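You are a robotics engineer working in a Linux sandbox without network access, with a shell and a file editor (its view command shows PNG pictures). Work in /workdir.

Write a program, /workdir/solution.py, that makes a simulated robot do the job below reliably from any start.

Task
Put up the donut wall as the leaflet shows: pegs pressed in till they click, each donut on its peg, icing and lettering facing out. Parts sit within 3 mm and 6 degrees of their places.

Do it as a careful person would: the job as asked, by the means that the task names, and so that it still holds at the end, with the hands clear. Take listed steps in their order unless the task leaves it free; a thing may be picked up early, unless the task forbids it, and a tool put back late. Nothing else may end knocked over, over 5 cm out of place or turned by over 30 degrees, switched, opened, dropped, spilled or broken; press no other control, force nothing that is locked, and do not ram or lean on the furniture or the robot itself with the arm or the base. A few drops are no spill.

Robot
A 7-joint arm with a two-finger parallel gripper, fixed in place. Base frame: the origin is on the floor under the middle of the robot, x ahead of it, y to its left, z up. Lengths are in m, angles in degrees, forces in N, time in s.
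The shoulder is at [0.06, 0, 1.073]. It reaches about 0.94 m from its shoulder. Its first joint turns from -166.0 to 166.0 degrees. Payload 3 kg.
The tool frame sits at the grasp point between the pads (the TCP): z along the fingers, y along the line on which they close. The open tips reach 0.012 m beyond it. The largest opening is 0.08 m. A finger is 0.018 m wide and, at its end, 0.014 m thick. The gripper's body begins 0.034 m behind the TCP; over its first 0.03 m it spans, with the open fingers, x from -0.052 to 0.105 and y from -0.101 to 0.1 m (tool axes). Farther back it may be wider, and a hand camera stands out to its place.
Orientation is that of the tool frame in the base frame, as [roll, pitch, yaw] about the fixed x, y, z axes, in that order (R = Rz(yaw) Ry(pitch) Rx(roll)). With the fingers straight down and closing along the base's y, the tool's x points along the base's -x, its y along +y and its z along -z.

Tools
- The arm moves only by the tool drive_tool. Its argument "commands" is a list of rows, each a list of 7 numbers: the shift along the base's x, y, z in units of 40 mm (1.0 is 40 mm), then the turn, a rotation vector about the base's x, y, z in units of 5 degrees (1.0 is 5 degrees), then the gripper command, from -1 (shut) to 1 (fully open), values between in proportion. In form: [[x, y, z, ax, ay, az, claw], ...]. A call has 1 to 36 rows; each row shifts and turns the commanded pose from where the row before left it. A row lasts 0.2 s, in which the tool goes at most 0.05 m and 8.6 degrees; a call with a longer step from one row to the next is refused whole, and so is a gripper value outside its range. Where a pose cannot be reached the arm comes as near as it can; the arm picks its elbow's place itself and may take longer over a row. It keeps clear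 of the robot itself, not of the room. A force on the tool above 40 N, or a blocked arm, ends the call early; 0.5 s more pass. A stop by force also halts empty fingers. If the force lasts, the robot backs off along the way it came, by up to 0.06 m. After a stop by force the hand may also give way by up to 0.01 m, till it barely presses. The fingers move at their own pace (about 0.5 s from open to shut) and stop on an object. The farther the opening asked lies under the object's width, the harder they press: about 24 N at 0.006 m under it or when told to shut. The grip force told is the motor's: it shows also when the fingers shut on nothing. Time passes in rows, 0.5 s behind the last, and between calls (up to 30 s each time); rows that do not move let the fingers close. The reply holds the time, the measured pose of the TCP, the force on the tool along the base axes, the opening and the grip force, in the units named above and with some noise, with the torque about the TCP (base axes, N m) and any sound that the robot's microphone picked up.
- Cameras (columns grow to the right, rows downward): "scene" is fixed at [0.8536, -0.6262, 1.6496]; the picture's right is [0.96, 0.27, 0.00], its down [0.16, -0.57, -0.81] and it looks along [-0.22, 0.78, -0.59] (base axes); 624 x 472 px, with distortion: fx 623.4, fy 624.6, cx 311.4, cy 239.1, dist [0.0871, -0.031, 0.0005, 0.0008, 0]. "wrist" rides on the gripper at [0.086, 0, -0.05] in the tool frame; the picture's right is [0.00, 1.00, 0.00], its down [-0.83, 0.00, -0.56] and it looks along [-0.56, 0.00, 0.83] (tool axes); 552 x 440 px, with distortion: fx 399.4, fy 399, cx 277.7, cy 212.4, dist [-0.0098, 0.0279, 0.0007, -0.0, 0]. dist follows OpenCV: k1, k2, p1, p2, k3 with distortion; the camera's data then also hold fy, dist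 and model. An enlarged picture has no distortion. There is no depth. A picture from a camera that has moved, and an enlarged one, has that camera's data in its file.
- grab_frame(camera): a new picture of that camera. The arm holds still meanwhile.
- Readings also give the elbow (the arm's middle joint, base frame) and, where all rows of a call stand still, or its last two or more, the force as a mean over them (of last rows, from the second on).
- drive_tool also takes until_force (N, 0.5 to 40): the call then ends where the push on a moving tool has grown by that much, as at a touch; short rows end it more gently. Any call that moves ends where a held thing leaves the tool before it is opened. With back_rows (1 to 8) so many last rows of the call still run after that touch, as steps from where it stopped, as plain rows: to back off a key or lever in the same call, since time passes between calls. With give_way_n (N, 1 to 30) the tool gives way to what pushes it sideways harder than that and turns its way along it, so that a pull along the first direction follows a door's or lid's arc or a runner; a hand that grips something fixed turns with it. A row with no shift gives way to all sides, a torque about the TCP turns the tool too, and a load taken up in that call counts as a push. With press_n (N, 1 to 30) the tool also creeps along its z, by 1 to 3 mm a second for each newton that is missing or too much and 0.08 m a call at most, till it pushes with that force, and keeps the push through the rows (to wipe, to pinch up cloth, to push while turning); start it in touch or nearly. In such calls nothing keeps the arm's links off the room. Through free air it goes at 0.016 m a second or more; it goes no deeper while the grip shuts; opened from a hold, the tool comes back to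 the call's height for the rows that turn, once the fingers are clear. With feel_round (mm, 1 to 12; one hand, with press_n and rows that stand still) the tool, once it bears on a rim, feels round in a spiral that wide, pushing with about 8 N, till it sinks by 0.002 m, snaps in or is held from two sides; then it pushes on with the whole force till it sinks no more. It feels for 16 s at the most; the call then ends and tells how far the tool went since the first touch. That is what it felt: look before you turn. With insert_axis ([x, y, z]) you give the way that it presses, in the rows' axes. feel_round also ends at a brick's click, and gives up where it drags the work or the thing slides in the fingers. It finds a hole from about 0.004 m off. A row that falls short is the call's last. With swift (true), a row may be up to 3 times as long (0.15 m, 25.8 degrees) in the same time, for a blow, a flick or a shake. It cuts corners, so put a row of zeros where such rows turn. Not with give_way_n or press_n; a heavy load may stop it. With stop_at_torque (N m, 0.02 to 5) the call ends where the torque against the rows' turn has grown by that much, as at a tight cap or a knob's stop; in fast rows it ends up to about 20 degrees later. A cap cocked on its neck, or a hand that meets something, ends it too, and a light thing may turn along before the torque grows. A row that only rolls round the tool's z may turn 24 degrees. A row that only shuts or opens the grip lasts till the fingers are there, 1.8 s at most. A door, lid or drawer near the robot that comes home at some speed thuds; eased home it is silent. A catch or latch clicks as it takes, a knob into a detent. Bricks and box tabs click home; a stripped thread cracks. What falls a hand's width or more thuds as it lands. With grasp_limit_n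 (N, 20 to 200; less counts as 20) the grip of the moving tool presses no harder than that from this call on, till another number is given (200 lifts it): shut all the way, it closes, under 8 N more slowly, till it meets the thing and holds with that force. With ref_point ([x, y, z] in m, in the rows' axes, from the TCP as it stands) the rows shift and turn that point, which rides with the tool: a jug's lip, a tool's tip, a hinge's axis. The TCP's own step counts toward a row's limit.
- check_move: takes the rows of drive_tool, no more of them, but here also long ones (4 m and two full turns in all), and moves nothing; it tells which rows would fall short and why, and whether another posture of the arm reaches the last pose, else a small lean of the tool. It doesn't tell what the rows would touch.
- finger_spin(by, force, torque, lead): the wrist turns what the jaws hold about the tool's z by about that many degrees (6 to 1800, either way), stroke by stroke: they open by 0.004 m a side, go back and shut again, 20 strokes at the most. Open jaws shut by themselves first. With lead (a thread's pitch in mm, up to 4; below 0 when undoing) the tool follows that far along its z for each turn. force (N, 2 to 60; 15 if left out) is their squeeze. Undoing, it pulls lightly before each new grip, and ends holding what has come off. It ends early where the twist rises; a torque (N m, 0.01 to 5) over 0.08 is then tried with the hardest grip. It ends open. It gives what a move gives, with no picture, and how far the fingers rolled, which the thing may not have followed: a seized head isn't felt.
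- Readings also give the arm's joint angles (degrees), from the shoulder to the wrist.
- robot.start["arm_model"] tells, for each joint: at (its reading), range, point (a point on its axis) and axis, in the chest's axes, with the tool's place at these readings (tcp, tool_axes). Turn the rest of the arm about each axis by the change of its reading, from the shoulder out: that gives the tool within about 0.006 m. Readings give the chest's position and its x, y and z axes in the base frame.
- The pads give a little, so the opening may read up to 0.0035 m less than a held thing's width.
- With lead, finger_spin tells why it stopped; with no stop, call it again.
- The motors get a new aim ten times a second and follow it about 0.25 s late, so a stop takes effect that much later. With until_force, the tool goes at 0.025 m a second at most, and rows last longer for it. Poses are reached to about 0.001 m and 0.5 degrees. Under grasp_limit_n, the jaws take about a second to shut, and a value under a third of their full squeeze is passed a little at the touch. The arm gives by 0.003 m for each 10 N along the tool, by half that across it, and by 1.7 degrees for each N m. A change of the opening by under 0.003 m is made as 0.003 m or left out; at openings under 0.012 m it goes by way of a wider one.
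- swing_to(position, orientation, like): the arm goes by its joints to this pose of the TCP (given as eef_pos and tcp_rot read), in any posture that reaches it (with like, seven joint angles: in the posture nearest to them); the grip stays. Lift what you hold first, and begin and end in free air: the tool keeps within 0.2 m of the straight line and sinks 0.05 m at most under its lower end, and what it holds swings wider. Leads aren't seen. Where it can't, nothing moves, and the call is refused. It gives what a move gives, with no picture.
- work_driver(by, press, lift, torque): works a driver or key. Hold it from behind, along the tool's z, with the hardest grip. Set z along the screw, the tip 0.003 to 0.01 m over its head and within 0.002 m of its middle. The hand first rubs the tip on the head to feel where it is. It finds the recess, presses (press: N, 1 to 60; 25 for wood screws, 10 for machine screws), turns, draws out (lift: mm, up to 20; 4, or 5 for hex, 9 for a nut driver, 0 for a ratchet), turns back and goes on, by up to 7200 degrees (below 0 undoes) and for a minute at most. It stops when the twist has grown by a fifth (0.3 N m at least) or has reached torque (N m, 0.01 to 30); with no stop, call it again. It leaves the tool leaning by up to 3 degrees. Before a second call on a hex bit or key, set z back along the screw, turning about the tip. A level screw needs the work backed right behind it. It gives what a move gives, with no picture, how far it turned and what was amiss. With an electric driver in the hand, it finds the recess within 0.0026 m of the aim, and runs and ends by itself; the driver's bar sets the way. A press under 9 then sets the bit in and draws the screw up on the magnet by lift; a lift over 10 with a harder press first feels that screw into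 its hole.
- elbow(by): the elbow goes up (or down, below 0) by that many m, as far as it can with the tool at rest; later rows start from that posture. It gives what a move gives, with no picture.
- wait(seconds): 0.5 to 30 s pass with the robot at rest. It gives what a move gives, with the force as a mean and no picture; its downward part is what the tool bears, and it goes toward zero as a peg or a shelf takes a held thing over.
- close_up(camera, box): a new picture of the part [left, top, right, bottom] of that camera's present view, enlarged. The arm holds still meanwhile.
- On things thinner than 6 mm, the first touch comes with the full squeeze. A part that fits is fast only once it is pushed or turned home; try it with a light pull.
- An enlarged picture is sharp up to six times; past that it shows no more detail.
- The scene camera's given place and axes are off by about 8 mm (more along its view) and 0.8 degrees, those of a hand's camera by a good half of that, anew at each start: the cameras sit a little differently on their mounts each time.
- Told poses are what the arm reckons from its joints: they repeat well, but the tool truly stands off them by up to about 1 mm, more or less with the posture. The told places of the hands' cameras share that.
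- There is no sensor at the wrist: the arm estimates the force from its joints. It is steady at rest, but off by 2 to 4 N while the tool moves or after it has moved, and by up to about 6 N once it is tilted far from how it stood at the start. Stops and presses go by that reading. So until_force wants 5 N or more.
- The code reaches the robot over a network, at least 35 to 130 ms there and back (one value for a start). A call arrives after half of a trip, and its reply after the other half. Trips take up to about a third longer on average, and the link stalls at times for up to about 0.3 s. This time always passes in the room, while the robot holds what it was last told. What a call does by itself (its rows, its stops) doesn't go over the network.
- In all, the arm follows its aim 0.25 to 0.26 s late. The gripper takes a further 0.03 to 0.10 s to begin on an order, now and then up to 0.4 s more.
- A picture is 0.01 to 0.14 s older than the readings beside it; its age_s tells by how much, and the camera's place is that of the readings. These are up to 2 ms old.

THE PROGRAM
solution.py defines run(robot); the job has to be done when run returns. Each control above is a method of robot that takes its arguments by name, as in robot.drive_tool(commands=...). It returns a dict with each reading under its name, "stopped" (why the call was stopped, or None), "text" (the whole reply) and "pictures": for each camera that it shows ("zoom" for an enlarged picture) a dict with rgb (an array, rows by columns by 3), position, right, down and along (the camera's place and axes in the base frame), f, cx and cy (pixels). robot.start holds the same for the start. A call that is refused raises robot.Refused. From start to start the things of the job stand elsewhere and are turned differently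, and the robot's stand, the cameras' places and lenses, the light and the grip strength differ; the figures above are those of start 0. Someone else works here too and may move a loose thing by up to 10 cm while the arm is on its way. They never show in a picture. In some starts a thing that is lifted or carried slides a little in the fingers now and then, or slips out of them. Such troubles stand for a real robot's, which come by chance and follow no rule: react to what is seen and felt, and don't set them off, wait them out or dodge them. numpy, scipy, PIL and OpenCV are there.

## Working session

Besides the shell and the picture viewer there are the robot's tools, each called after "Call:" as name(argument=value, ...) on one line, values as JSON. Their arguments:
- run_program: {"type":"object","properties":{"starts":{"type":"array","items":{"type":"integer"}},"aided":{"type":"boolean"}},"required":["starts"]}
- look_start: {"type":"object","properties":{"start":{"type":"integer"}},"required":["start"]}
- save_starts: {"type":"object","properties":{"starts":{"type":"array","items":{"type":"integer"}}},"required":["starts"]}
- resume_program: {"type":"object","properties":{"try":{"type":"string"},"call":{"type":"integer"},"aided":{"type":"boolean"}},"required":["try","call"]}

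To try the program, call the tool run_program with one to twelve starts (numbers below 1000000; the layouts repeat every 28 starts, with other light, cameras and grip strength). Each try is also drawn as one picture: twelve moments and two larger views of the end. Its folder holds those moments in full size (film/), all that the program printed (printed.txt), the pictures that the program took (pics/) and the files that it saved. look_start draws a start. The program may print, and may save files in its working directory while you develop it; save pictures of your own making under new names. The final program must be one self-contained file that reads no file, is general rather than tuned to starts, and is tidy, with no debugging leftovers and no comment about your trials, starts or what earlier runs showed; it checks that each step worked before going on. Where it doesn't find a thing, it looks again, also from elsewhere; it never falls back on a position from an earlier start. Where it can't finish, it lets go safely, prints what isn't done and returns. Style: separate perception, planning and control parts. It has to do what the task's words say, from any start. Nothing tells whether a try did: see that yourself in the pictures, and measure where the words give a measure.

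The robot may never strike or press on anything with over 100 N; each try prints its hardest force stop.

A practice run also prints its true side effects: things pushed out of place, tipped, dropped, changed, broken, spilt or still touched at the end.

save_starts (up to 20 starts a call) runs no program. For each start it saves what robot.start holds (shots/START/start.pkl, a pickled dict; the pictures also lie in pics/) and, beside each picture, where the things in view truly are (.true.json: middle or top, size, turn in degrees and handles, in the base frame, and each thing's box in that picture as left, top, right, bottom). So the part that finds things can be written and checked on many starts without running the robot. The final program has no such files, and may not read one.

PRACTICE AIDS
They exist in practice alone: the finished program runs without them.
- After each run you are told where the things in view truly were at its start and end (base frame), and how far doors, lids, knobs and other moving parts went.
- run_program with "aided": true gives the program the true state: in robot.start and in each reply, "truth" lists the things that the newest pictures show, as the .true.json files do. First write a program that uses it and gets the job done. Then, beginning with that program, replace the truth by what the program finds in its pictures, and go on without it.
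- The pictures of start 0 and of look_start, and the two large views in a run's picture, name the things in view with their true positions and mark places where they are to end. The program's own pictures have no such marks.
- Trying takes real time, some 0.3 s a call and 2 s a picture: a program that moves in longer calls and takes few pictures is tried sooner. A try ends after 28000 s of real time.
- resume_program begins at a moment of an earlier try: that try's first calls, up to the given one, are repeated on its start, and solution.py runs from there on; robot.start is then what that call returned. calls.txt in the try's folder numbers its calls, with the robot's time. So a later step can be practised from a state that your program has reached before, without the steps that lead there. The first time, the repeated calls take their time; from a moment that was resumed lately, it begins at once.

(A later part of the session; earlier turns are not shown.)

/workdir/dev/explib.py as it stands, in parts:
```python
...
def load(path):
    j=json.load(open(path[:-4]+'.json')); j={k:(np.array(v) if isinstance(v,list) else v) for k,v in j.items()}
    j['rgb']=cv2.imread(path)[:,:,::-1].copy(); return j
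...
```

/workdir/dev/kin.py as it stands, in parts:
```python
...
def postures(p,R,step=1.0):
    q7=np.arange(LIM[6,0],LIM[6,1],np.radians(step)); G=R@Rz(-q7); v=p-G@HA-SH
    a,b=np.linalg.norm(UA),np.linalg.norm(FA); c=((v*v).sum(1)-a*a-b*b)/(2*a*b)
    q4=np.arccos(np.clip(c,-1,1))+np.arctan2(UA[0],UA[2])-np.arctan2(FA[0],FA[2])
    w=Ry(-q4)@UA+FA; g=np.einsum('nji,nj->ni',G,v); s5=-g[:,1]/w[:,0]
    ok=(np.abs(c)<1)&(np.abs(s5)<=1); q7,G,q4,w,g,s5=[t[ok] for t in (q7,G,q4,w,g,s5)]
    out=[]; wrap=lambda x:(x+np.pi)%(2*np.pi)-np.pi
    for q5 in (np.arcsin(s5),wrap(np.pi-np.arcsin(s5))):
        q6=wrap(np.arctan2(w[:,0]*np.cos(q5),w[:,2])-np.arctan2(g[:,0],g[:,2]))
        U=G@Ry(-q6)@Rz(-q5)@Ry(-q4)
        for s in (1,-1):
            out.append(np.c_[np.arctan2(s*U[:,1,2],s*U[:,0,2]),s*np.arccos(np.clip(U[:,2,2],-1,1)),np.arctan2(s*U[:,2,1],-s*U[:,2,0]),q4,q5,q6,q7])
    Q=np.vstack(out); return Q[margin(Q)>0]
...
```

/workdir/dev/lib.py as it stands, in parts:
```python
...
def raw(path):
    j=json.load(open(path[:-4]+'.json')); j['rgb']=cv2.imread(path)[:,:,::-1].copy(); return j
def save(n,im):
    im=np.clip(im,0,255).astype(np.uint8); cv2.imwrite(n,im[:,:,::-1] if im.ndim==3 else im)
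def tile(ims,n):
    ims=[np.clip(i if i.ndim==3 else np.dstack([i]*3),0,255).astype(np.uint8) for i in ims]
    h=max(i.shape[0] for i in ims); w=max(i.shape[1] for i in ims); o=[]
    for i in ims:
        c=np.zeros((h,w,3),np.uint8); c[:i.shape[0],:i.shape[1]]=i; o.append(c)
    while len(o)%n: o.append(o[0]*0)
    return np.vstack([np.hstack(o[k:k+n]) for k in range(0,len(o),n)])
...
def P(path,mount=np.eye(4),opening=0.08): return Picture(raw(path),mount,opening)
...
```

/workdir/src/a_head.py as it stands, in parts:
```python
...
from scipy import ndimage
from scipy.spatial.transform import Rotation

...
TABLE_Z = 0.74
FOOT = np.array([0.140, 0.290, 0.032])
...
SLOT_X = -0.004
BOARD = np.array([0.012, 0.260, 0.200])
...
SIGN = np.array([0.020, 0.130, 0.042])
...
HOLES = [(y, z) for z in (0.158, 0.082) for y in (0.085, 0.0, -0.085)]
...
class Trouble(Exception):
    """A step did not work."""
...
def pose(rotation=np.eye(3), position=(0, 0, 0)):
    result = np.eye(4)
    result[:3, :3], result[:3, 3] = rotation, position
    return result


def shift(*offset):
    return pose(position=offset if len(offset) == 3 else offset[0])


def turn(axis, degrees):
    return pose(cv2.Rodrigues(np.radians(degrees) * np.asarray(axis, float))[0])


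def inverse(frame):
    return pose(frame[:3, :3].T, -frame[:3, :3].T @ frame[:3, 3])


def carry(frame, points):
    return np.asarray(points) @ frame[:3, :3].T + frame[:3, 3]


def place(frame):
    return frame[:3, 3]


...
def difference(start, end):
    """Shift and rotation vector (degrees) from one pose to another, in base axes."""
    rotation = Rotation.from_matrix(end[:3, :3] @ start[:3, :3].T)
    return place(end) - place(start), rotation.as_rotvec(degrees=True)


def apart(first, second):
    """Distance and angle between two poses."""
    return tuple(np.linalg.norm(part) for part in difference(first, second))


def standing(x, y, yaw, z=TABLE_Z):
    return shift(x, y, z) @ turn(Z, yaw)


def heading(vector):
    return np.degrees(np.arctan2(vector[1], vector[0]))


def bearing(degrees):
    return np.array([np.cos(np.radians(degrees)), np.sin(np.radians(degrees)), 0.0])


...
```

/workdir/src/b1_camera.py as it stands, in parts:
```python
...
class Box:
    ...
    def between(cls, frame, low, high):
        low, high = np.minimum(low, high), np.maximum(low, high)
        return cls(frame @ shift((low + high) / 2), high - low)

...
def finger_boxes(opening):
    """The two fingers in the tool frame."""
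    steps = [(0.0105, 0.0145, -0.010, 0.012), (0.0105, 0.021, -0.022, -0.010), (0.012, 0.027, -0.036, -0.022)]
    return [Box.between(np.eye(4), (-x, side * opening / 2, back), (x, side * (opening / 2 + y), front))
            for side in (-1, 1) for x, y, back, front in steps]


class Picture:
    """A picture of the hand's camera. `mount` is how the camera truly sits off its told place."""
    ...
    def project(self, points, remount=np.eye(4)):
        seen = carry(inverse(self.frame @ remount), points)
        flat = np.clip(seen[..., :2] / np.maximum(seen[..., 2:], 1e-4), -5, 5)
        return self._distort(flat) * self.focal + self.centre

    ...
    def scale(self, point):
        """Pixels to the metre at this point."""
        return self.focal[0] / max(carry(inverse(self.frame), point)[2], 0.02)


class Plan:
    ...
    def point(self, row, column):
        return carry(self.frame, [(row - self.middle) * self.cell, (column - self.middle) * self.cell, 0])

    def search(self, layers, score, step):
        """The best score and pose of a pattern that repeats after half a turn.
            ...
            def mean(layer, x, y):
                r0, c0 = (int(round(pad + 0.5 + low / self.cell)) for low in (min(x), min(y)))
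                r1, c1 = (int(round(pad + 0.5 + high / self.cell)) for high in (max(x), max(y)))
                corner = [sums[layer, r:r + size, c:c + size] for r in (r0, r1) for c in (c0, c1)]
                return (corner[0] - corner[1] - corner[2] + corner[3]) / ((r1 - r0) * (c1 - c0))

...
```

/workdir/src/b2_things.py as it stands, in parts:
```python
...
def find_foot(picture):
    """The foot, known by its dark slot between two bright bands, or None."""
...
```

View /workdir/dev/g.png

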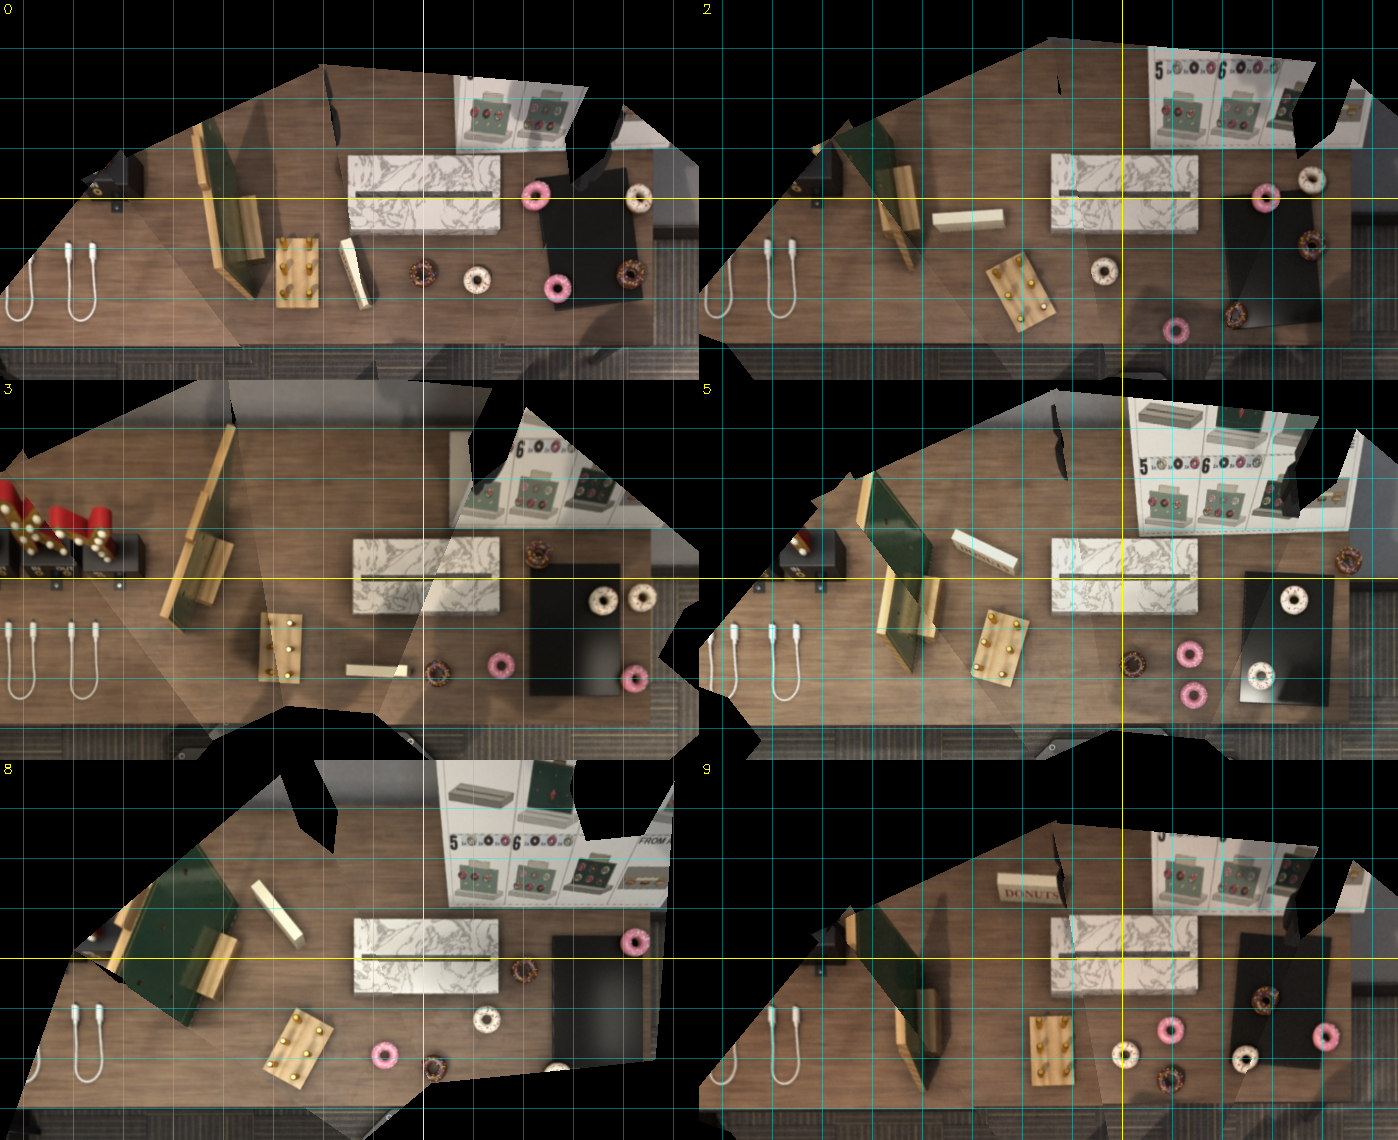

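```bash
cd /workdir; cat > src/c1_kin.py <<'E'
# ------------------------------------------------------------------------------------------------
# Planning: kinematics, clearance and routes
# ------------------------------------------------------------------------------------------------
SHOULDER = np.array([0.06, 0, 1.073])
UPPER_ARM, FOREARM, HAND = np.array([[0.0825, 0, 0.316], [-0.0825, 0, 0.384], [-0.088, 0, 0.207]])
LIMITS = np.radians([[-164, 164], [-99, 99], [-164, 164], [6, 174], [-164, 164], [-33, 179], [-209, 119]])
JOINT_COST = np.array([1.0, 1.0, 0.8, 0.8, 0.6, 0.6, 0.4])
# Link (0 upper arm, 1 forearm, 2 its turning part, 3 wrist), place in the link, radius.
ARM_BALLS = [(0, (0, 0, 0.12), 0.07), (0, (0, 0, 0.22), 0.07), (0, (0.0825, 0.045, 0.316), 0.065),
             (0, (0.0825, -0.045, 0.316), 0.065), (1, (-0.0825, 0, 0.09), 0.065), (1, (-0.0825, 0, 0.16), 0.062),
             (2, (0, 0.06, -0.16), 0.045), (2, (0, 0.08, -0.11), 0.04), (2, (0, 0.08, -0.06), 0.042),
             (2, (0, 0.07, 0), 0.055), (3, (0, 0, 0), 0.052), (3, (-0.045, 0, 0), 0.05), (3, (-0.088, 0, -0.015), 0.05),
             (3, (-0.088, 0, 0.025), 0.048), (3, (-0.088, 0, 0.065), 0.046)]
HAND_BOXES = [Box.between(np.eye(4), low, high) for low, high in (
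    ((-0.022, -0.102, -0.065), (0.022, 0.102, -0.034)), ((-0.031, -0.102, -0.105), (0.031, 0.102, -0.065)),
    ((-0.052, -0.017, -0.085), (-0.025, 0.017, -0.044)), ((0.025, -0.015, -0.112), (0.095, 0.015, -0.075)),
    ((0.071, -0.02, -0.082), (0.107, 0.02, -0.046)), ((-0.042, -0.042, -0.16), (0.042, 0.042, -0.105)))]


def spin(angle, i, j):
    """Rotation matrices that turn axis i toward axis j."""
    result = np.zeros(np.shape(angle) + (3, 3))
    result[..., 3 - i - j, 3 - i - j] = 1
    result[..., i, i] = result[..., j, j] = np.cos(angle)
    result[..., j, i], result[..., i, j] = np.sin(angle), -np.sin(angle)
    return result


def about_z(angle):
    return spin(angle, 0, 1)


def about_y(angle):
    return spin(angle, 2, 0)


def forward(joints):
    """The tool's poses, and the rotation and origin of each link."""
    q = np.moveaxis(np.asarray(joints), -1, 0)
    upper = about_z(q[0]) @ about_y(q[1]) @ about_z(q[2])
    fore, elbow = upper @ about_y(q[3]), SHOULDER + upper @ UPPER_ARM
    roll, wrist = fore @ about_z(q[4]), elbow + fore @ FOREARM
    hand = roll @ about_y(q[5])
    tool = np.zeros(hand.shape[:-2] + (4, 4))
    tool[..., :3, :3], tool[..., :3, 3], tool[..., 3, 3] = hand @ about_z(q[6]), wrist + hand @ HAND, 1
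    return tool, [(upper, SHOULDER), (fore, elbow), (roll, wrist), (hand, wrist)]


def leeway(joints):
    """How far the joints are from their limits, and the elbow from being straight."""
    return np.minimum(np.minimum(joints - LIMITS[:, 0], LIMITS[:, 1] - joints).min(-1), joints[..., 3] - 0.58)


def postures(tool):
    """All postures that reach this pose of the tool, sampled along the last joint."""
    q7 = np.arange(*LIMITS[6], np.radians(2))
    hand = tool[:3, :3] @ about_z(-q7)
    reach = place(tool) - hand @ HAND - SHOULDER
    upper, fore = np.linalg.norm(UPPER_ARM), np.linalg.norm(FOREARM)
    bend = ((reach * reach).sum(1) - upper ** 2 - fore ** 2) / (2 * upper * fore)
    q4 = np.arccos(np.clip(bend, -1, 1)) + np.arctan2(*UPPER_ARM[::2]) - np.arctan2(*FOREARM[::2])
    in_fore, in_hand = about_y(-q4) @ UPPER_ARM + FOREARM, np.einsum("nji,nj->ni", hand, reach)
    sine = -in_hand[:, 1] / in_fore[:, 0]
    usable = (np.abs(bend) < 1) & (np.abs(sine) <= 1)
    q7, hand, q4, in_fore, in_hand, sine = (item[usable] for item in (q7, hand, q4, in_fore, in_hand, sine))
    found = []
    for q5 in (np.arcsin(sine), np.copysign(np.pi, sine) - np.arcsin(sine)):
        q6 = np.arctan2(in_fore[:, 0] * np.cos(q5), in_fore[:, 2]) - np.arctan2(in_hand[:, 0], in_hand[:, 2])
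        q6 = (q6 + np.pi) % (2 * np.pi) - np.pi
        arm = hand @ about_y(-q6) @ about_z(-q5) @ about_y(-q4)
        for s in (1, -1):
            found.append(np.c_[np.arctan2(s * arm[:, 1, 2], s * arm[:, 0, 2]), s * np.arccos(arm[:, 2, 2].clip(-1, 1)),
                               np.arctan2(s * arm[:, 2, 1], -s * arm[:, 2, 0]), q4, q5, q6, q7])
    found = np.vstack(found)
    return found[leeway(found) > 0.02]


def joint_distance(first, second):
    return np.linalg.norm((first - second) * JOINT_COST, axis=-1)


def stacked(boxes):
    return np.array([box.frame for box in boxes]), np.array([box.half for box in boxes])


def box_gaps(tools, carried, obstacles):
    """For each tool pose, a lower bound of the gap between the boxes that it carries and the obstacles."""
    (frames, own), (others, other) = stacked(carried), stacked(obstacles)
    frames = tools[:, None] @ frames
    back = frames[:, :, None, :3, :3].swapaxes(-1, -2)
    axes = back @ others[:, :3, :3]
    offset = (back @ (others[:, :3, 3] - frames[:, :, None, :3, 3])[..., None])[..., 0]
    own, size = own[:, None], np.abs(axes)
    gap = np.maximum((np.abs(offset) - own - (size * other[:, None]).sum(-1)).max(-1),
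                     (np.abs((axes * offset[..., None]).sum(-2)) - other - (size * own[..., None]).sum(-2)).max(-1))
    for i, j in itertools.product(range(3), repeat=2):
        a, b, c, d = (i + 1) % 3, (i + 2) % 3, (j + 1) % 3, (j + 2) % 3
        across = (np.abs(offset[..., b] * axes[..., a, j] - offset[..., a] * axes[..., b, j])
                  - own[..., a] * size[..., b, j] - own[..., b] * size[..., a, j]
                  - other[:, c] * size[..., i, d] - other[:, d] * size[..., i, c])
        length = np.sqrt(np.maximum(1 - axes[..., i, j] ** 2, 0))
        gap = np.where(length > 0.05, np.maximum(gap, across / np.maximum(length, 0.05)), gap)
    return gap.min((1, 2))


def arm_gaps(joints, obstacles):
    """For each posture, the gap between the arm's links and the obstacles or the arm's own column."""
    links = forward(joints)[1]
    balls = np.stack([links[link][1] + links[link][0] @ np.array(at) for link, at, _ in ARM_BALLS], 1)
    radii = np.array([radius for _, _, radius in ARM_BALLS])
    frames, half = stacked(obstacles)
    local = np.einsum("bji,nsbj->nsbi", frames[:, :3, :3], balls[:, :, None] - frames[:, :3, 3])
    room = np.linalg.norm(np.maximum(np.abs(local) - half, 0), axis=-1).min(-1) - radii
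    above = np.maximum(balls[:, 6:, 2] - SHOULDER[2], 0)
    column = np.hypot(np.linalg.norm(balls[:, 6:, :2] - SHOULDER[:2], axis=-1), above) - radii[6:] - 0.1
    return np.minimum(room.min(1), column.min(1))


class Room:
    """What the arm has to keep clear of: named lists of boxes."""

    def __init__(self):
        self.things = {"table": [Box.between(np.eye(4), (-2, -2, 0), (2, 2, TABLE_Z))],
                       "mast": [Box.between(np.eye(4), (-0.21, 0.11, 0), (-0.09, 0.23, 2))],
                       "unseen": [Box.between(np.eye(4), (-2, -2, 0), (2, 2, TABLE_Z + 0.23))]}

    def furnish(self, foot):
        """Enters the foot and what stands round it: the wall, the leaflet and the light-up letters."""
        leaflet = foot @ shift(0.085, 0, 0) @ turn(Y, 35)
        self.things.update(foot=[Box.on(foot, FOOT)], wall=[Box.between(foot, (0.32, -2, 0), (1, 2, 2))],
                           leaflet=[Box.between(leaflet, (0, -0.50, 0), (0.2, -0.02, 0.34))],
                           letters=[Box.between(foot, (-0.03, 0.55, 0), (0.1, 2, 0.045)),
                                    Box.between(foot, (0.0, 0.57, 0), (0.09, 2, 0.22))])

    def boxes(self, but=()):
        return [box for name, boxes in self.things.items() if name not in but for box in boxes]

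    def hand_gap(self, tools, opening, load=(), but=()):
        return box_gaps(np.reshape(tools, (-1, 4, 4)), HAND_BOXES + finger_boxes(opening) + list(load), self.boxes(but))

    def gap(self, joints, opening, load):
        tools = forward(joints)[0]
        own = Box.between(shift(SHOULDER), (-0.1, -0.1, -0.4), (0.1, 0.1, 0.1))
        carried = HAND_BOXES + finger_boxes(opening) + list(load)
        return np.minimum(box_gaps(tools, carried, self.boxes() + [own]), arm_gaps(joints, self.boxes()))

    def follow(self, tools, near=None):
        """The best posture from which the arm can run through these poses in turn, and its cost."""
        joints = cost = None
        for tool in reversed(tools):
            here = postures(tool)
            if not len(here):
                return None, np.inf
            gap = arm_gaps(here, self.boxes())
            own = (8 * np.maximum(0.25 - leeway(here), 0) + 40 * np.maximum(0.04 - gap, 0)
                   + 4 * np.maximum(SHOULDER[2] + 0.05 - forward(here)[1][1][1][:, 2], 0))
            own[gap < 0.008] = np.inf
            if joints is not None:
                way = joint_distance(here[:, None], joints)
                own = np.maximum(own, (cost + np.where(way < 1.0, 0.3 * way, np.inf)).min(1))
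            joints, cost = here, own
        if near is not None:
            cost = cost + 0.3 * joint_distance(joints, near)
        return (joints[np.argmin(cost)], cost.min()) if np.isfinite(cost.min()) else (None, np.inf)

    def choose(self, options, near):
        """Of options (cost, poses to run through, label), the best posture, poses and label."""
        best, lowest = None, np.inf
        for cost, tools, label in sorted(options, key=lambda option: option[0]):
            if cost >= lowest:
                break
            joints, effort = self.follow(tools, near)
            if cost + effort < lowest:
                best, lowest = (joints, tools, label), cost + effort
        return best

    def route(self, start, goal, opening, load, random):
        """Postures by which the arm gets to the goal with room to spare, or None."""
        ends = np.array([start, goal])
        end_gaps = self.gap(ends, opening, load)

        def clear(first, second):
            way = np.linspace(first, second, 3 + int(joint_distance(first, second) / 0.04))
            need = np.minimum(0.035, (end_gaps - 0.004 + 0.08 * joint_distance(way[:, None], ends)).min(1))
            return (self.gap(way, opening, load) > need).all()

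        if clear(start, goal):
            return [goal]
        nodes = list(ends)
        for end, rise in itertools.product(ends, (0.06, 0.15, 0.28)):
            higher = postures(shift(0, 0, rise) @ forward(end)[0])
            nodes += list(higher[np.argsort(joint_distance(higher, end))[:1]])
        for spread in (0.25, 0.5, 0.9):
            extra = start + random.random((200, 1)) * (goal - start) + spread * random.standard_normal((200, 7))
            extra = extra[leeway(extra) > 0.1]
            nodes += list(extra[self.gap(extra, opening, load) > 0.05][:40])
            lengths, passed = joint_distance(np.array(nodes)[:, None], np.array(nodes)) + 0.3, set()
            for _ in range(120):
                before = shortest_path(lengths, directed=False, indices=1, return_predecessors=True)[1]
                path = [0]
                while path[-1] > 1 or len(path) == 1:
                    path.append(before[path[-1]])
                if path[-1] < 0:
                    break
                for a, b in zip(path, path[1:]):
                    if (a, b) not in passed and not clear(nodes[a], nodes[b]):
                        lengths[a, b] = lengths[b, a] = np.inf
                        break
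                    passed.add((a, b))
                else:
                    return [nodes[k] for k in path[1:]]
        return None


def viewpoint(target, azimuth, elevation, distance, roll=0.0):
    """The tool pose from which the camera looks at the target, along this azimuth and so steeply down.

    With no roll the hand rides under the camera's far side; with a roll of 180, under its near side.
    """
    along = bearing(azimuth) * np.cos(np.radians(elevation)) - Z * np.sin(np.radians(elevation))
    right = bearing(azimuth + 90)
    camera = pose(np.c_[right, np.cross(along, right), along], target - distance * along)
    return camera @ turn(Z, roll) @ inverse(CAMERA)


def downward(position, azimuth):
    """The tool pose with the fingers straight down and the camera toward this azimuth."""
    return pose(np.c_[bearing(azimuth), bearing(azimuth - 90), -Z], position)


E
sed -i 's/^from scipy.spatial.transform import Rotation/from scipy.sparse.csgraph import shortest_path\nfrom scipy.spatial.transform import Rotation/' src/a_head.py
cat > src/d1_arm.py <<'E'
# ------------------------------------------------------------------------------------------------
# Control: the arm
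# ------------------------------------------------------------------------------------------------
class Dropped(Trouble):
    """The held thing has left the fingers."""


class Arm:
    """Moves the robot and keeps track of its commanded pose, its grip and what it has heard."""

    def __init__(self, robot, room):
        self.robot, self.room = robot, room
        self.reading = robot.start
        self.aim = self.tool
        self.width = 0.08
        self.load = []
        self.mount = np.eye(4)
        self.clicked = False
        self.random = np.random.default_rng(0)

    @property
    def tool(self):
        rotation = Rotation.from_euler("xyz", self.reading["tcp_rot"], degrees=True)
        return pose(rotation.as_matrix(), self.reading["eef_pos"])

    @property
    def joints(self):
        return np.radians(self.reading["joint angles"])

    @property
    def force(self):
        return np.array(self.reading.get("mean force", self.reading["force"]))

    @property
    def opening(self):
        return self.reading["opening"]

    def _note(self, reading):
        self.reading = reading
        self.clicked |= any("heard" in line and ("snap" in line or "click" in line)
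                            for line in reading["text"].splitlines())
        if reading["stopped"]:
            self.aim = self.tool

    def _drive(self, steps, **options):
        """Runs rows of (shift, rotation vector). Returns whether all of them ran."""
        claw = float(np.clip(self.width / 0.04 - 1, -1, 1))
        rows = [[*map(float, way / 0.04), *map(float, twist / 5), claw] for way, twist in steps]
        for first in range(0, len(rows), 36):
            self._note(self.robot.drive_tool(commands=rows[first:first + 36], **options))
            if self.reading["stopped"]:
                return False
        return True

    def through(self, goals, speed=0.15, **options):
        """Moves the commanded pose in straight lines through the goals. Returns whether it got there."""
        steps = []
        for goal in goals:
            way, twist = difference(self.aim, goal)
            rows = max(np.linalg.norm(way) / (0.2 * speed), np.linalg.norm(twist) / min(7.0, 60 * speed))
            shares = np.ones(1 + int(rows)) if rows < 2 else np.r_[0.3, 0.7, np.ones(int(rows)), 0.6, 0.2]
            steps += [(way * share, twist * share) for share in shares / shares.sum()]
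            self.aim = goal
        return self._drive(steps, **options)

    def move(self, *goals, speed=0.15):
        """A move through free air, which has to arrive."""
        if not self.through(goals, speed) and "left the tool" in self.reading["stopped"]:
            self.through(goals[-1:], speed)
        distance, angle = apart(self.tool, goals[-1])
        if distance > 0.008 or angle > 4:
            self.aim = self.tool
            raise Trouble("the arm did not get to where it was sent")

    def arrive(self, goal, speed=0.08, point=(0, 0, 0), within=0.0005):
        """A move through free air that brings this point of the tool exactly to its place."""
        self.move(goal, speed=speed)
        for _ in range(3):
            miss = carry(goal, point) - carry(self.tool, point)
            if np.linalg.norm(miss) < within:
                break
            self.through([shift(miss) @ self.aim], speed)
        if apart(self.aim, self.tool)[0] > 0.002:
            self.aim = self.tool

    def press(self, newtons, axis, feel=None):
        """Pushes along the axis, if asked feeling round for a hole first."""
        options = {"feel_round": feel} if feel else {}
        self._drive([(np.zeros(3), np.zeros(3))] * 10, press_n=newtons, insert_axis=list(map(float, axis)), **options)
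        self.aim = self.tool

    def grip(self, width, **options):
        self.width = width
        self._drive([(np.zeros(3), np.zeros(3))], **options)

    def rest(self, seconds=0.5):
        self._note(self.robot.wait(seconds=seconds))

    def _swing(self, joints, splits=2):
        tool = forward(joints)[0]
        with warnings.catch_warnings():
            warnings.simplefilter("ignore")
            angles = Rotation.from_matrix(tool[:3, :3]).as_euler("xyz", degrees=True)
        try:
            reading = self.robot.swing_to(position=place(tool).tolist(), orientation=angles.tolist(),
                                          like=np.degrees(joints).tolist())
        except self.robot.Refused:
            return splits > 0 and self._swing((self.joints + joints) / 2, splits - 1) and self._swing(joints, splits - 1)
        self.aim = tool
        self._note(reading)
        return not reading["stopped"]

    def travel(self, goal):
        """Goes to a posture by a route that keeps clear of the room."""
        for _ in range(4):
            route = self.room.route(self.joints, goal, self.opening, self.load, self.random)
            if route is None:
                continue
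            stops = [self.joints]
            for node in route:
                stops += list(np.linspace(stops[-1], node, 2 + int(joint_distance(stops[-1], node) / 1.3))[1:])
            if all(self._swing(stop) for stop in stops[1:]):
                return
        raise Trouble("found no way for the arm")

    def look(self, zoom_on=None, radius=0.0):
        """A picture of the hand's camera, if asked enlarged round a point."""
        if zoom_on is None:
            return Picture(self.robot.grab_frame(camera="wrist")["pictures"]["wrist"], self.mount, self.opening)
        whole = Picture(self.robot.start["pictures"]["wrist"], self.mount, self.opening)
        whole.told = self.tool @ CAMERA
        size = np.array(whole.rgb.shape[1::-1])
        half = size * np.clip(radius * whole.scale(zoom_on) / size[1], 1 / 12, 1 / 2)
        middle = np.clip(whole.project(zoom_on), half, size - half)
        shot = self.robot.close_up(camera="wrist", box=np.r_[middle - half, middle + half].round().astype(int).tolist())
        return Picture(shot["pictures"]["zoom"], self.mount, self.opening)


E
cat > dev/t8.py <<'E'
exec(open('/workdir/dev/lib.py').read())
room=Room(); F=standing(0.488,0.325,45); room.furnish(F); del room.things['unseen']
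B=F@shift(SLOT_X,0,0.008); room.things['board']=[Box.on(B,BOARD),Box.on(B@shift(0,0,0.2),SIGN)]
rng=np.random.default_rng(0)
for y,z in HOLES:
    h=B@shift(-0.006-0.034,y,z)@pose(np.c_[Z,-Y,X])
    t=time.time(); q,c=room.follow([h@shift(0,0,-0.06),h],np.radians([40,8,0,82,0,109,0])); t1=time.time()
    print(np.degrees(q).round(),c,room.gap(q[None],0.012,[]),t1-t)
    q0,c=room.follow([downward([0.3,0.48,0.87],225)],q)
    r=room.route(q0,q,0.012,[],rng); print('   ',np.degrees(q0).round(),len(r),time.time()-t1)
E
python dev/t8.py
```

```text
[-62.  75.  62. 165. 143.  61. -65.] 1.6420470597731311 [0.0568] 0.010184526443481445
    [-71. -24. 135. 129.  28.  37.  -1.] 3 0.27718043327331543
[ 105.  -74. -114.  160.  138.   45.  -57.] 1.0131796980108547 [0.0689] 0.00868535041809082
    [109.  24. -45. 129.  28.  37.  -1.] 3 0.3918936252593994
[-51.  22.  55. 160. 137.  73.  -9.] 0.8378937007906735 [0.078] 0.009560585021972656
    [-71. -24. 135. 129.  28.  37.  -1.] 2 0.2710726261138916
[-36.  60.  46. 160. 141.  82. -47.] 0.8209463603061007 [0.038] 0.00803232192993164
    [ 12.  26.  50. 129. -33.  39.  41.] 2 0.09263920783996582
[-18.  36.  31. 160. 145.  89. -21.] 0.7226190026042526 [0.038] 0.008074522018432617
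    [ 27.  21.  36. 129. -21.  35.  33.] 2 0.08742713928222656
[  9.  29.  -0. 156. 144.  94.  -3.] 0.6320832592449516 [0.038] 0.0073511600494384766
    [ 45.  17.  18. 130.  -9.  34.  25.] 3 0.22438502311706543
```

```bash
cd /workdir; cat > dev/dbg.py <<'E'
import json, io, contextlib
class Spy:
    """wraps the robot: keeps truth and an index of pictures"""
    def __init__(s,robot):
        s._r=robot; s.start=robot.start; s.Refused=robot.Refused; s.n=0; s.index=[]; s.truth=list(robot.start.get('truth',[])); s.tag=''; s.last=robot.start; s.pics=0
    def __getattr__(s,name):
        f=getattr(s._r,name)
        def call(**kw):
            s.n+=1
            try: r=f(**kw)
            except s.Refused as e: s.log('%d REFUSED %s %s'%(s.n,name,e)); raise
            if 'eef_pos' in r:
                s.last=r
                extra=[l for l in r['text'].splitlines() if l.startswith(('heard','the tool went'))]
                s.log('%d %s %s t %.0f p %s F %s op %.4f g %.1f q %s %s %s'%(s.n,name,{k:v for k,v in kw.items() if k not in('commands','position','orientation','like','insert_axis')} or '',r['time'],r['eef_pos'],r['force'],r['opening'],r['grip_force'],np.round(r['joint angles']).astype(int).tolist(),(r['stopped'] or '')[:70],extra or ''))
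            if r.get('pictures'):
                s.truth=r.get('truth',[]); s.pics+=1
                s.index.append(dict(n=s.n,tag=s.tag,kind=list(r['pictures'])[0],opening=s.last['opening'],truth=s.truth,mount=None if s.arm is None else s.arm.mount.tolist()))
                json.dump(s.index,open('index.json','w'))
                s.log('%d PIC #%d %s'%(s.n,s.pics-1,s.tag))
            return r
        return call
    arm=None
    def log(s,t):
        with open('log.txt','a') as f: f.write(t+'\n')
    def things(s,name): return [t for t in s.truth if name in t['name']]
E
cat > dev/g1.py <<'E'
def run(robot):
    robot=Spy(robot); room=Room(); arm=Arm(robot,room); robot.arm=arm; T={}
    def keep():
        for t in robot.truth:
            T[(t['name'],tuple(np.round(t['centre'],2)))]=t
    def see(tag,options,zoom=None):
        ch=room.choose([(c,[t],None) for c,t in options if room.hand_gap(t,0.08)[0]>0.02],arm.joints)
        if ch is None: robot.log('NO VIEW '+tag); print('NO VIEW',tag); return None
        arm.travel(ch[0]); robot.tag=tag; p=arm.look(); keep()
        if zoom: arm.look(*zoom)
        return p
    keep()
    arm.move(shift(0,0,1.15-arm.tool[2,3])@arm.tool)
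    for az in (40,5,75):
        p=see('search',[(0,viewpoint(SHOULDER*[1,1,0]+0.62*bearing(az)+TABLE_Z*Z,az,74,0.58))])
        F=find_foot(p)
        if F is not None: break
    room.furnish(F); f=heading(F[:,0])
    for tag,x,y in (('right',-0.08,-0.27),('left',-0.03,0.30)):
        t=carry(F,[x,y,0]); a=heading(t-SHOULDER)
        see(tag,[(0.02*(80-e),viewpoint(t,a,e,0.54)) for e in (80,72,64,56)])
    L=list(T.values()); get=lambda n:[t for t in L if n in t['name']]
    b=get('peg board')[0]; B=standing(*b['centre'][:2],b['yaw']+90,0.748)
    if B[:3,0]@F[:3,1]<0: B=B@turn(Z,180)
    room.things['board']=[Box.on(B,BOARD+[0,0,0.016]),Box.on(B@shift(0,0,-0.008),BOARD_HOLDER)]
    room.things['unseen']=[Box.between(np.eye(4),(-2,-2,0),(2,2,TABLE_Z+0.06))]
    t=carry(F,[0,0,0.032])
    for k,(az,es,d,roll) in enumerate(((0,(60,52),0.32,0),(-90,(62,70,80),0.28,0),(0,(70,62,54),0.30,180),(90,(62,70,80),0.28,0))):
        see('cal%d'%k,[(0.2*i+0.01*abs(da)+0.01*abs(dr),viewpoint(t,f+az+da*np.sign(-az),e,d,roll+dr)) for i,e in enumerate(es) for da in (0,25) for dr in (0,-30,30)])
    t=carry(F,[0.14,-0.24,0.075])
    see('leaflet',[(0.02*abs(e-45)+0.3*(r==0)+3*(d-0.3),viewpoint(t,f,e,d,r)) for e in (45,55) for r in (0,180) for d in (0.3,0.36)],(carry(F,[0.13,-0.31,0.06]),0.055))
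    t=carry(B,[0,0,0.12]); a=heading(B[:,0])
    see('board',[(0.01*abs(da)+0.02*abs(e-50),viewpoint(t,a+da,e,0.36,r)) for da in (0,-25,-45,25,45) for e in (50,60) for r in (0,180)])
    g=carry(B,[0,0,0.19])
    see('boardtop',[(0.03*abs(th)+0.2*(s<0),downward(g,a+90*s)@turn(Y,th)@shift(0,0,-0.07)) for s in (1,-1) for th in (0,8,-8,16,-16,24,-24)])
    s=get('sign')
    if s:
        s=s[0]; t=np.array(s['centre']); a=s['yaw']+90
        see('sign',[(0.01*abs(da)+0.02*abs(e-55)+2*(d-0.22),viewpoint(t,a+o+da,e,d,r)) for o in (0,180) for da in (0,-25,25,-45,45) for e in (55,40) for r in (0,180) for d in (0.22,0.32)])
        see('signtop',[(0.03*abs(th),downward(t+0.012*Z,a+90*s)@turn(Y,th)@shift(0,0,-0.07)) for s in (1,-1) for th in (0,15,-15,30,-30)])
    else: print('NO SIGN')
    pegs=np.array([t['centre'] for t in get('donut peg')]); t=pegs.mean(0); a=heading(t-SHOULDER)
    see('pegs',[(0.003*abs(da)+0.02*abs(e-70),viewpoint(t,a+da,e,0.25)) for da in range(-180,180,30) for e in (70,56)])
    for p in pegs[[0,-1]]:
        see('peg',[(0,downward(p*[1,1,0]+0.845*Z,az)) for az in range(0,360,30)])
    for d in get('ring'):
        t=np.array(d['centre']); a=heading(t-SHOULDER)
        if d['tilt']==0 and d is not get('ring')[1] and d is not get('ring')[2]: continue
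        opts=lambda az,h:[(0.03*th,shift(t)@turn(bearing(a-90),th)@downward([0,0,-0.0],az)@shift(0,0,-h)) for th in (0,15,30,45)]
        p=see('donut1',[(c+0.002*abs(da-180),T_) for da in (90,135,180,225,270,360) for c,T_ in opts(a+da,0.075)])
        if p is None: continue
        az=heading(p.tool[:,0])
        see('donut2',[(c,T_) for da in (-60,60) for c,T_ in opts(az+da,0.06)])
    json.dump(dict(foot=F.tolist(),things=list(T.values())),open('truth.json','w'))
E
cat src/a_*.py src/b*.py src/c*.py src/d1*.py dev/dbg.py dev/g1.py > solution.py
```

```text
(no output)
```

Call:
run_program(starts=[5,8], aided=true)

```text
start 5: the program ran to its end; ended at 49 s after 40 calls; force stops 0; side effects: none; picture: runs/014_start5/film.png
truly, at the start (base frame, m): peg board middle [0.158, 0.712, 0.856], turned 35.0 degrees; donut sign middle [0.328, 0.691, 0.761], turned -71.0 degrees; pink ring donut middle [0.475, 0.267, 0.75], turned 158.0 degrees; brown ring donut middle [0.828, 0.171, 0.75], turned -4.0 degrees; white ring donut middle [0.546, 0.131, 0.757], turned 169.0 degrees; white ring donut middle [0.696, 0.19, 0.757], turned -70.0 degrees; pink ring donut middle [0.423, 0.204, 0.75], turned -141.0 degrees; brown ring donut middle [0.38, 0.333, 0.75], turned -104.0 degrees; donut peg middle [0.161, 0.541, 0.773], turned -61.0 degrees; donut peg middle [0.204, 0.565, 0.773], turned -61.0 degrees; donut peg middle [0.246, 0.588, 0.773], turned -61.0 degrees; donut peg middle [0.185, 0.499, 0.773], turned -61.0 degrees; donut peg middle [0.227, 0.523, 0.773], turned -61.0 degrees; donut peg middle [0.269, 0.546, 0.773], turned -61.0 degrees; slate platter middle [0.635, 0.15, 0.743], turned -48.0 degrees
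truly, at the end (base frame, m): peg board middle [0.158, 0.712, 0.856], turned 35.0 degrees; donut sign middle [0.328, 0.691, 0.761], turned -71.0 degrees; pink ring donut middle [0.475, 0.267, 0.75], turned 158.0 degrees; brown ring donut middle [0.828, 0.171, 0.75], turned -4.0 degrees; white ring donut middle [0.546, 0.131, 0.757], turned 169.0 degrees; white ring donut middle [0.696, 0.19, 0.757], turned -70.0 degrees; pink ring donut middle [0.423, 0.204, 0.75], turned -141.0 degrees; brown ring donut middle [0.38, 0.333, 0.75], turned -104.0 degrees; donut peg middle [0.161, 0.541, 0.773], turned -61.0 degrees; donut peg middle [0.204, 0.565, 0.773], turned -61.0 degrees; donut peg middle [0.246, 0.588, 0.773], turned -61.0 degrees; donut peg middle [0.185, 0.499, 0.773], turned -61.0 degrees; donut peg middle [0.227, 0.523, 0.773], turned -61.0 degrees; donut peg middle [0.269, 0.546, 0.773], turned -61.0 degrees; slate platter middle [0.635, 0.15, 0.743], turned -48.0 degrees; marble foot middle [0.488, 0.467, 0.756], turned -45.0 degrees
NO VIEW donut1
NO VIEW donut2

start 8: the program ran to its end; ended at 56 s after 40 calls; force stops 0; side effects: none; picture: runs/014_start8/film.png
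truly, at the start (base frame, m): peg board middle [0.614, 0.56, 0.856], turned -22.0 degrees; donut sign middle [0.705, 0.424, 0.761], turned 39.0 degrees; pink ring donut middle [0.436, 0.22, 0.75], turned -118.0 degrees; brown ring donut middle [0.41, 0.115, 0.75], turned 63.0 degrees; white ring donut middle [0.395, -0.126, 0.755], turned 30.0 degrees; white ring donut middle [0.505, 0.011, 0.75], turned -165.0 degrees; pink ring donut middle [0.654, -0.277, 0.757], turned -165.0 degrees; brown ring donut middle [0.601, -0.063, 0.75], turned 111.0 degrees; donut peg middle [0.419, 0.432, 0.773], turned -119.0 degrees; donut peg middle [0.461, 0.409, 0.773], turned -119.0 degrees; donut peg middle [0.503, 0.386, 0.773], turned -119.0 degrees; donut peg middle [0.396, 0.39, 0.773], turned -119.0 degrees; donut peg middle [0.438, 0.367, 0.773], turned -119.0 degrees; donut peg middle [0.48, 0.344, 0.773], turned -119.0 degrees; marble foot middle [0.625, 0.135, 0.756], turned -90.0 degrees
truly, at the end (base frame, m): peg board middle [0.614, 0.56, 0.856], turned -22.0 degrees; donut sign middle [0.705, 0.424, 0.761], turned 39.0 degrees; pink ring donut middle [0.436, 0.22, 0.75], turned -118.0 degrees; brown ring donut middle [0.41, 0.115, 0.75], turned 63.0 degrees; white ring donut middle [0.395, -0.126, 0.755], turned 30.0 degrees; white ring donut middle [0.505, 0.011, 0.75], turned -165.0 degrees; pink ring donut middle [0.654, -0.277, 0.757], turned -165.0 degrees; brown ring donut middle [0.601, -0.063, 0.75], turned 111.0 degrees; donut peg middle [0.419, 0.432, 0.773], turned -119.0 degrees; donut peg middle [0.461, 0.409, 0.773], turned -119.0 degrees; donut peg middle [0.503, 0.386, 0.773], turned -119.0 degrees; donut peg middle [0.396, 0.39, 0.773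], turned -119.0 degrees; donut peg middle [0.438, 0.367, 0.773], turned -119.0 degrees; donut peg middle [0.48, 0.344, 0.773], turned -119.0 degrees; peg holder middle [0.449, 0.388, 0.748], turned -119.0 degrees; board holder middle [0.614, 0.56, 0.757], turned -112.0 degrees
NO VIEW donut1
NO VIEW donut1
```

```bash
cd /workdir; cat >> dev/lib.py <<'E'
def shots(run):
    idx=json.load(open(run+'/index.json')); fs=sorted(f for f in glob.glob(run+'/pics/*.png') if not os.path.basename(f).startswith('000'))
    fs=fs[-len(idx):]
    for i,f in zip(idx,fs): i['file']=f
    return idx
def pic_of(i,mount=None): return P(i['file'],np.array(i['mount']) if mount is None else mount,i['opening'])
E
cat > dev/show.py <<'E'
exec(open('/workdir/dev/lib.py').read())
# usage: show.py ncols scale tagregex runs...
import re
n=int(sys.argv[1]); k=float(sys.argv[2]); ims=[]
for r in sys.argv[4:]:
    for j,i in enumerate(shots(r)):
        if re.search(sys.argv[3],i['tag']+'/'+i['kind']+'#%d$'%j): ims.append(label(cv2.resize(raw(i['file'])['rgb'],None,fx=k,fy=k,interpolation=cv2.INTER_AREA),r.split('start')[-1]+' #%d '%j+i['tag']))
save('dev/g.png',tile(ims,n))
E
python dev/show.py 6 0.62 . runs/014_start5 runs/014_start8; grep -c . runs/014_start5/log.txt; grep REFUSED runs/014*/log.txt
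```

```text
42
```

View /workdir/dev/g.png

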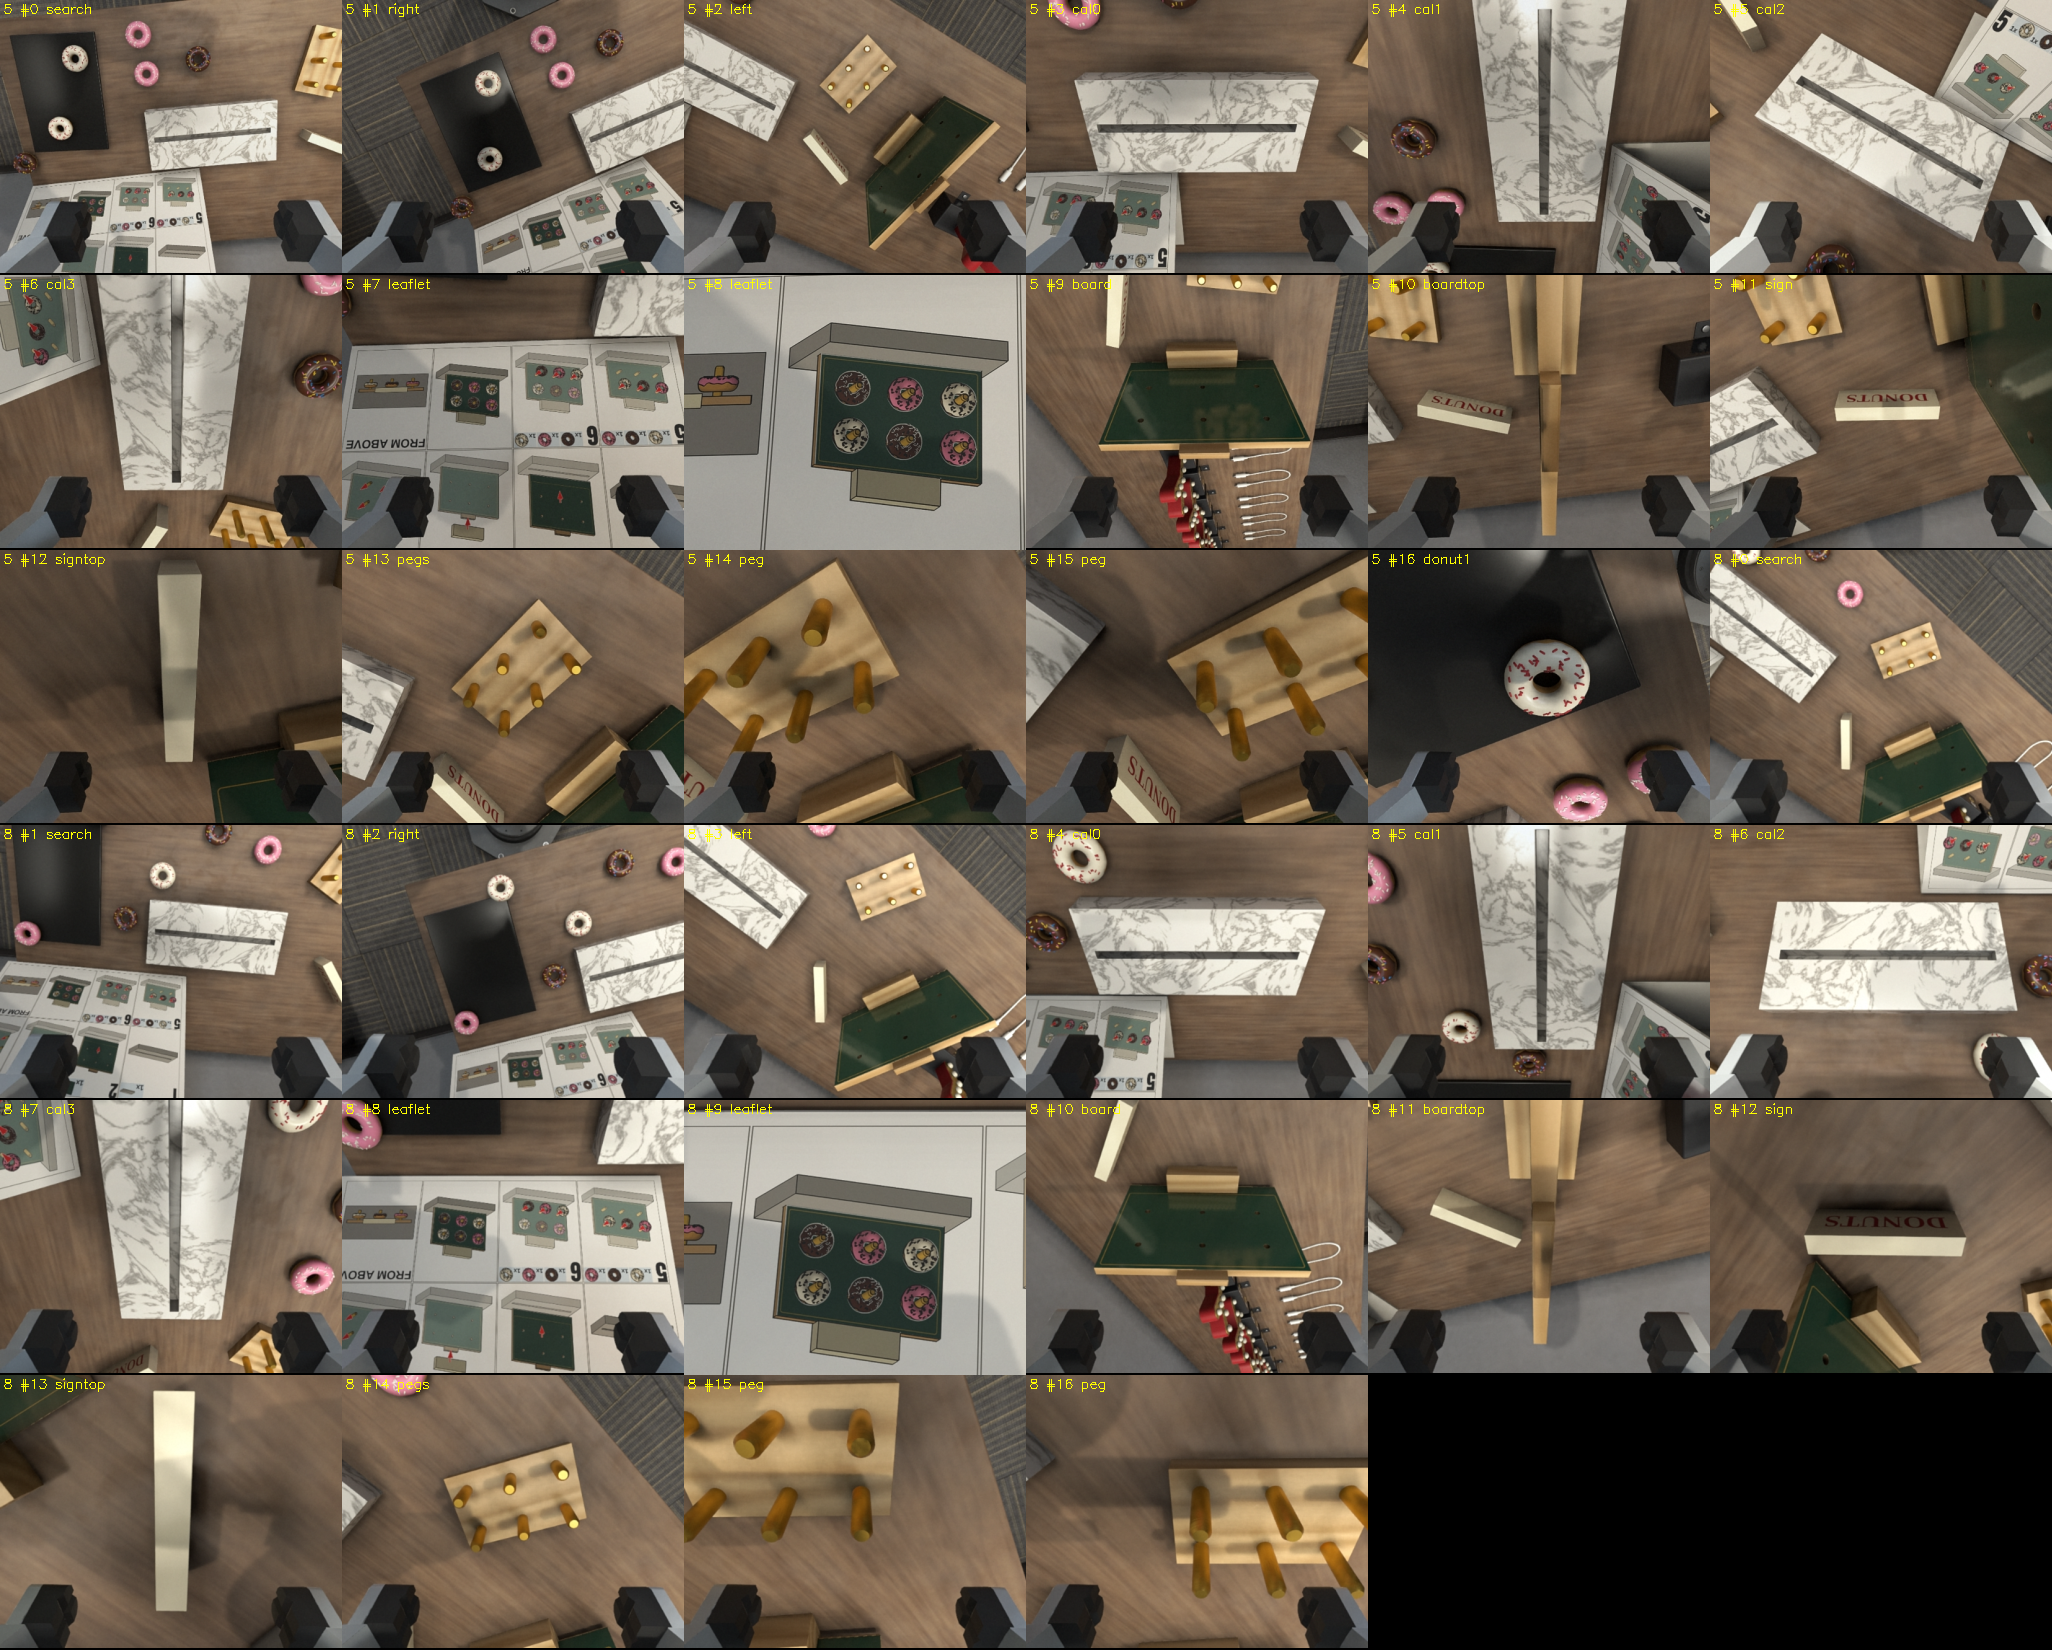

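```bash
cd /workdir; python - <<'E'
s=open('dev/g1.py').read()
s=s.replace("    for d in get('ring'):\n","    room.things['unseen']=[Box.between(np.eye(4),(-2,-2,0),(2,2,TABLE_Z+0.025))]\n    room.things['pegs']=[Box.on(shift(p*[1,1,0]+0.74*Z),(0.02,0.02,0.06)) for p in pegs]\n    if s: room.things['sign']=[Box.on(standing(*s['centre'][:2],s['yaw']+90),SIGN)]\n    for d in get('ring'):\n")
s=s.replace("if d['tilt']==0 and d is not get('ring')[1] and d is not get('ring')[2]: continue","if d['tilt']==0 and d is not get('ring')[1] and d is not get('ring')[2] and d is not get('ring')[0]: continue")
open('dev/g1.py','w').write(s)
E
cat src/a_*.py src/b*.py src/c*.py src/d1*.py dev/dbg.py dev/g1.py > solution.py
```

```text
(no output)
```

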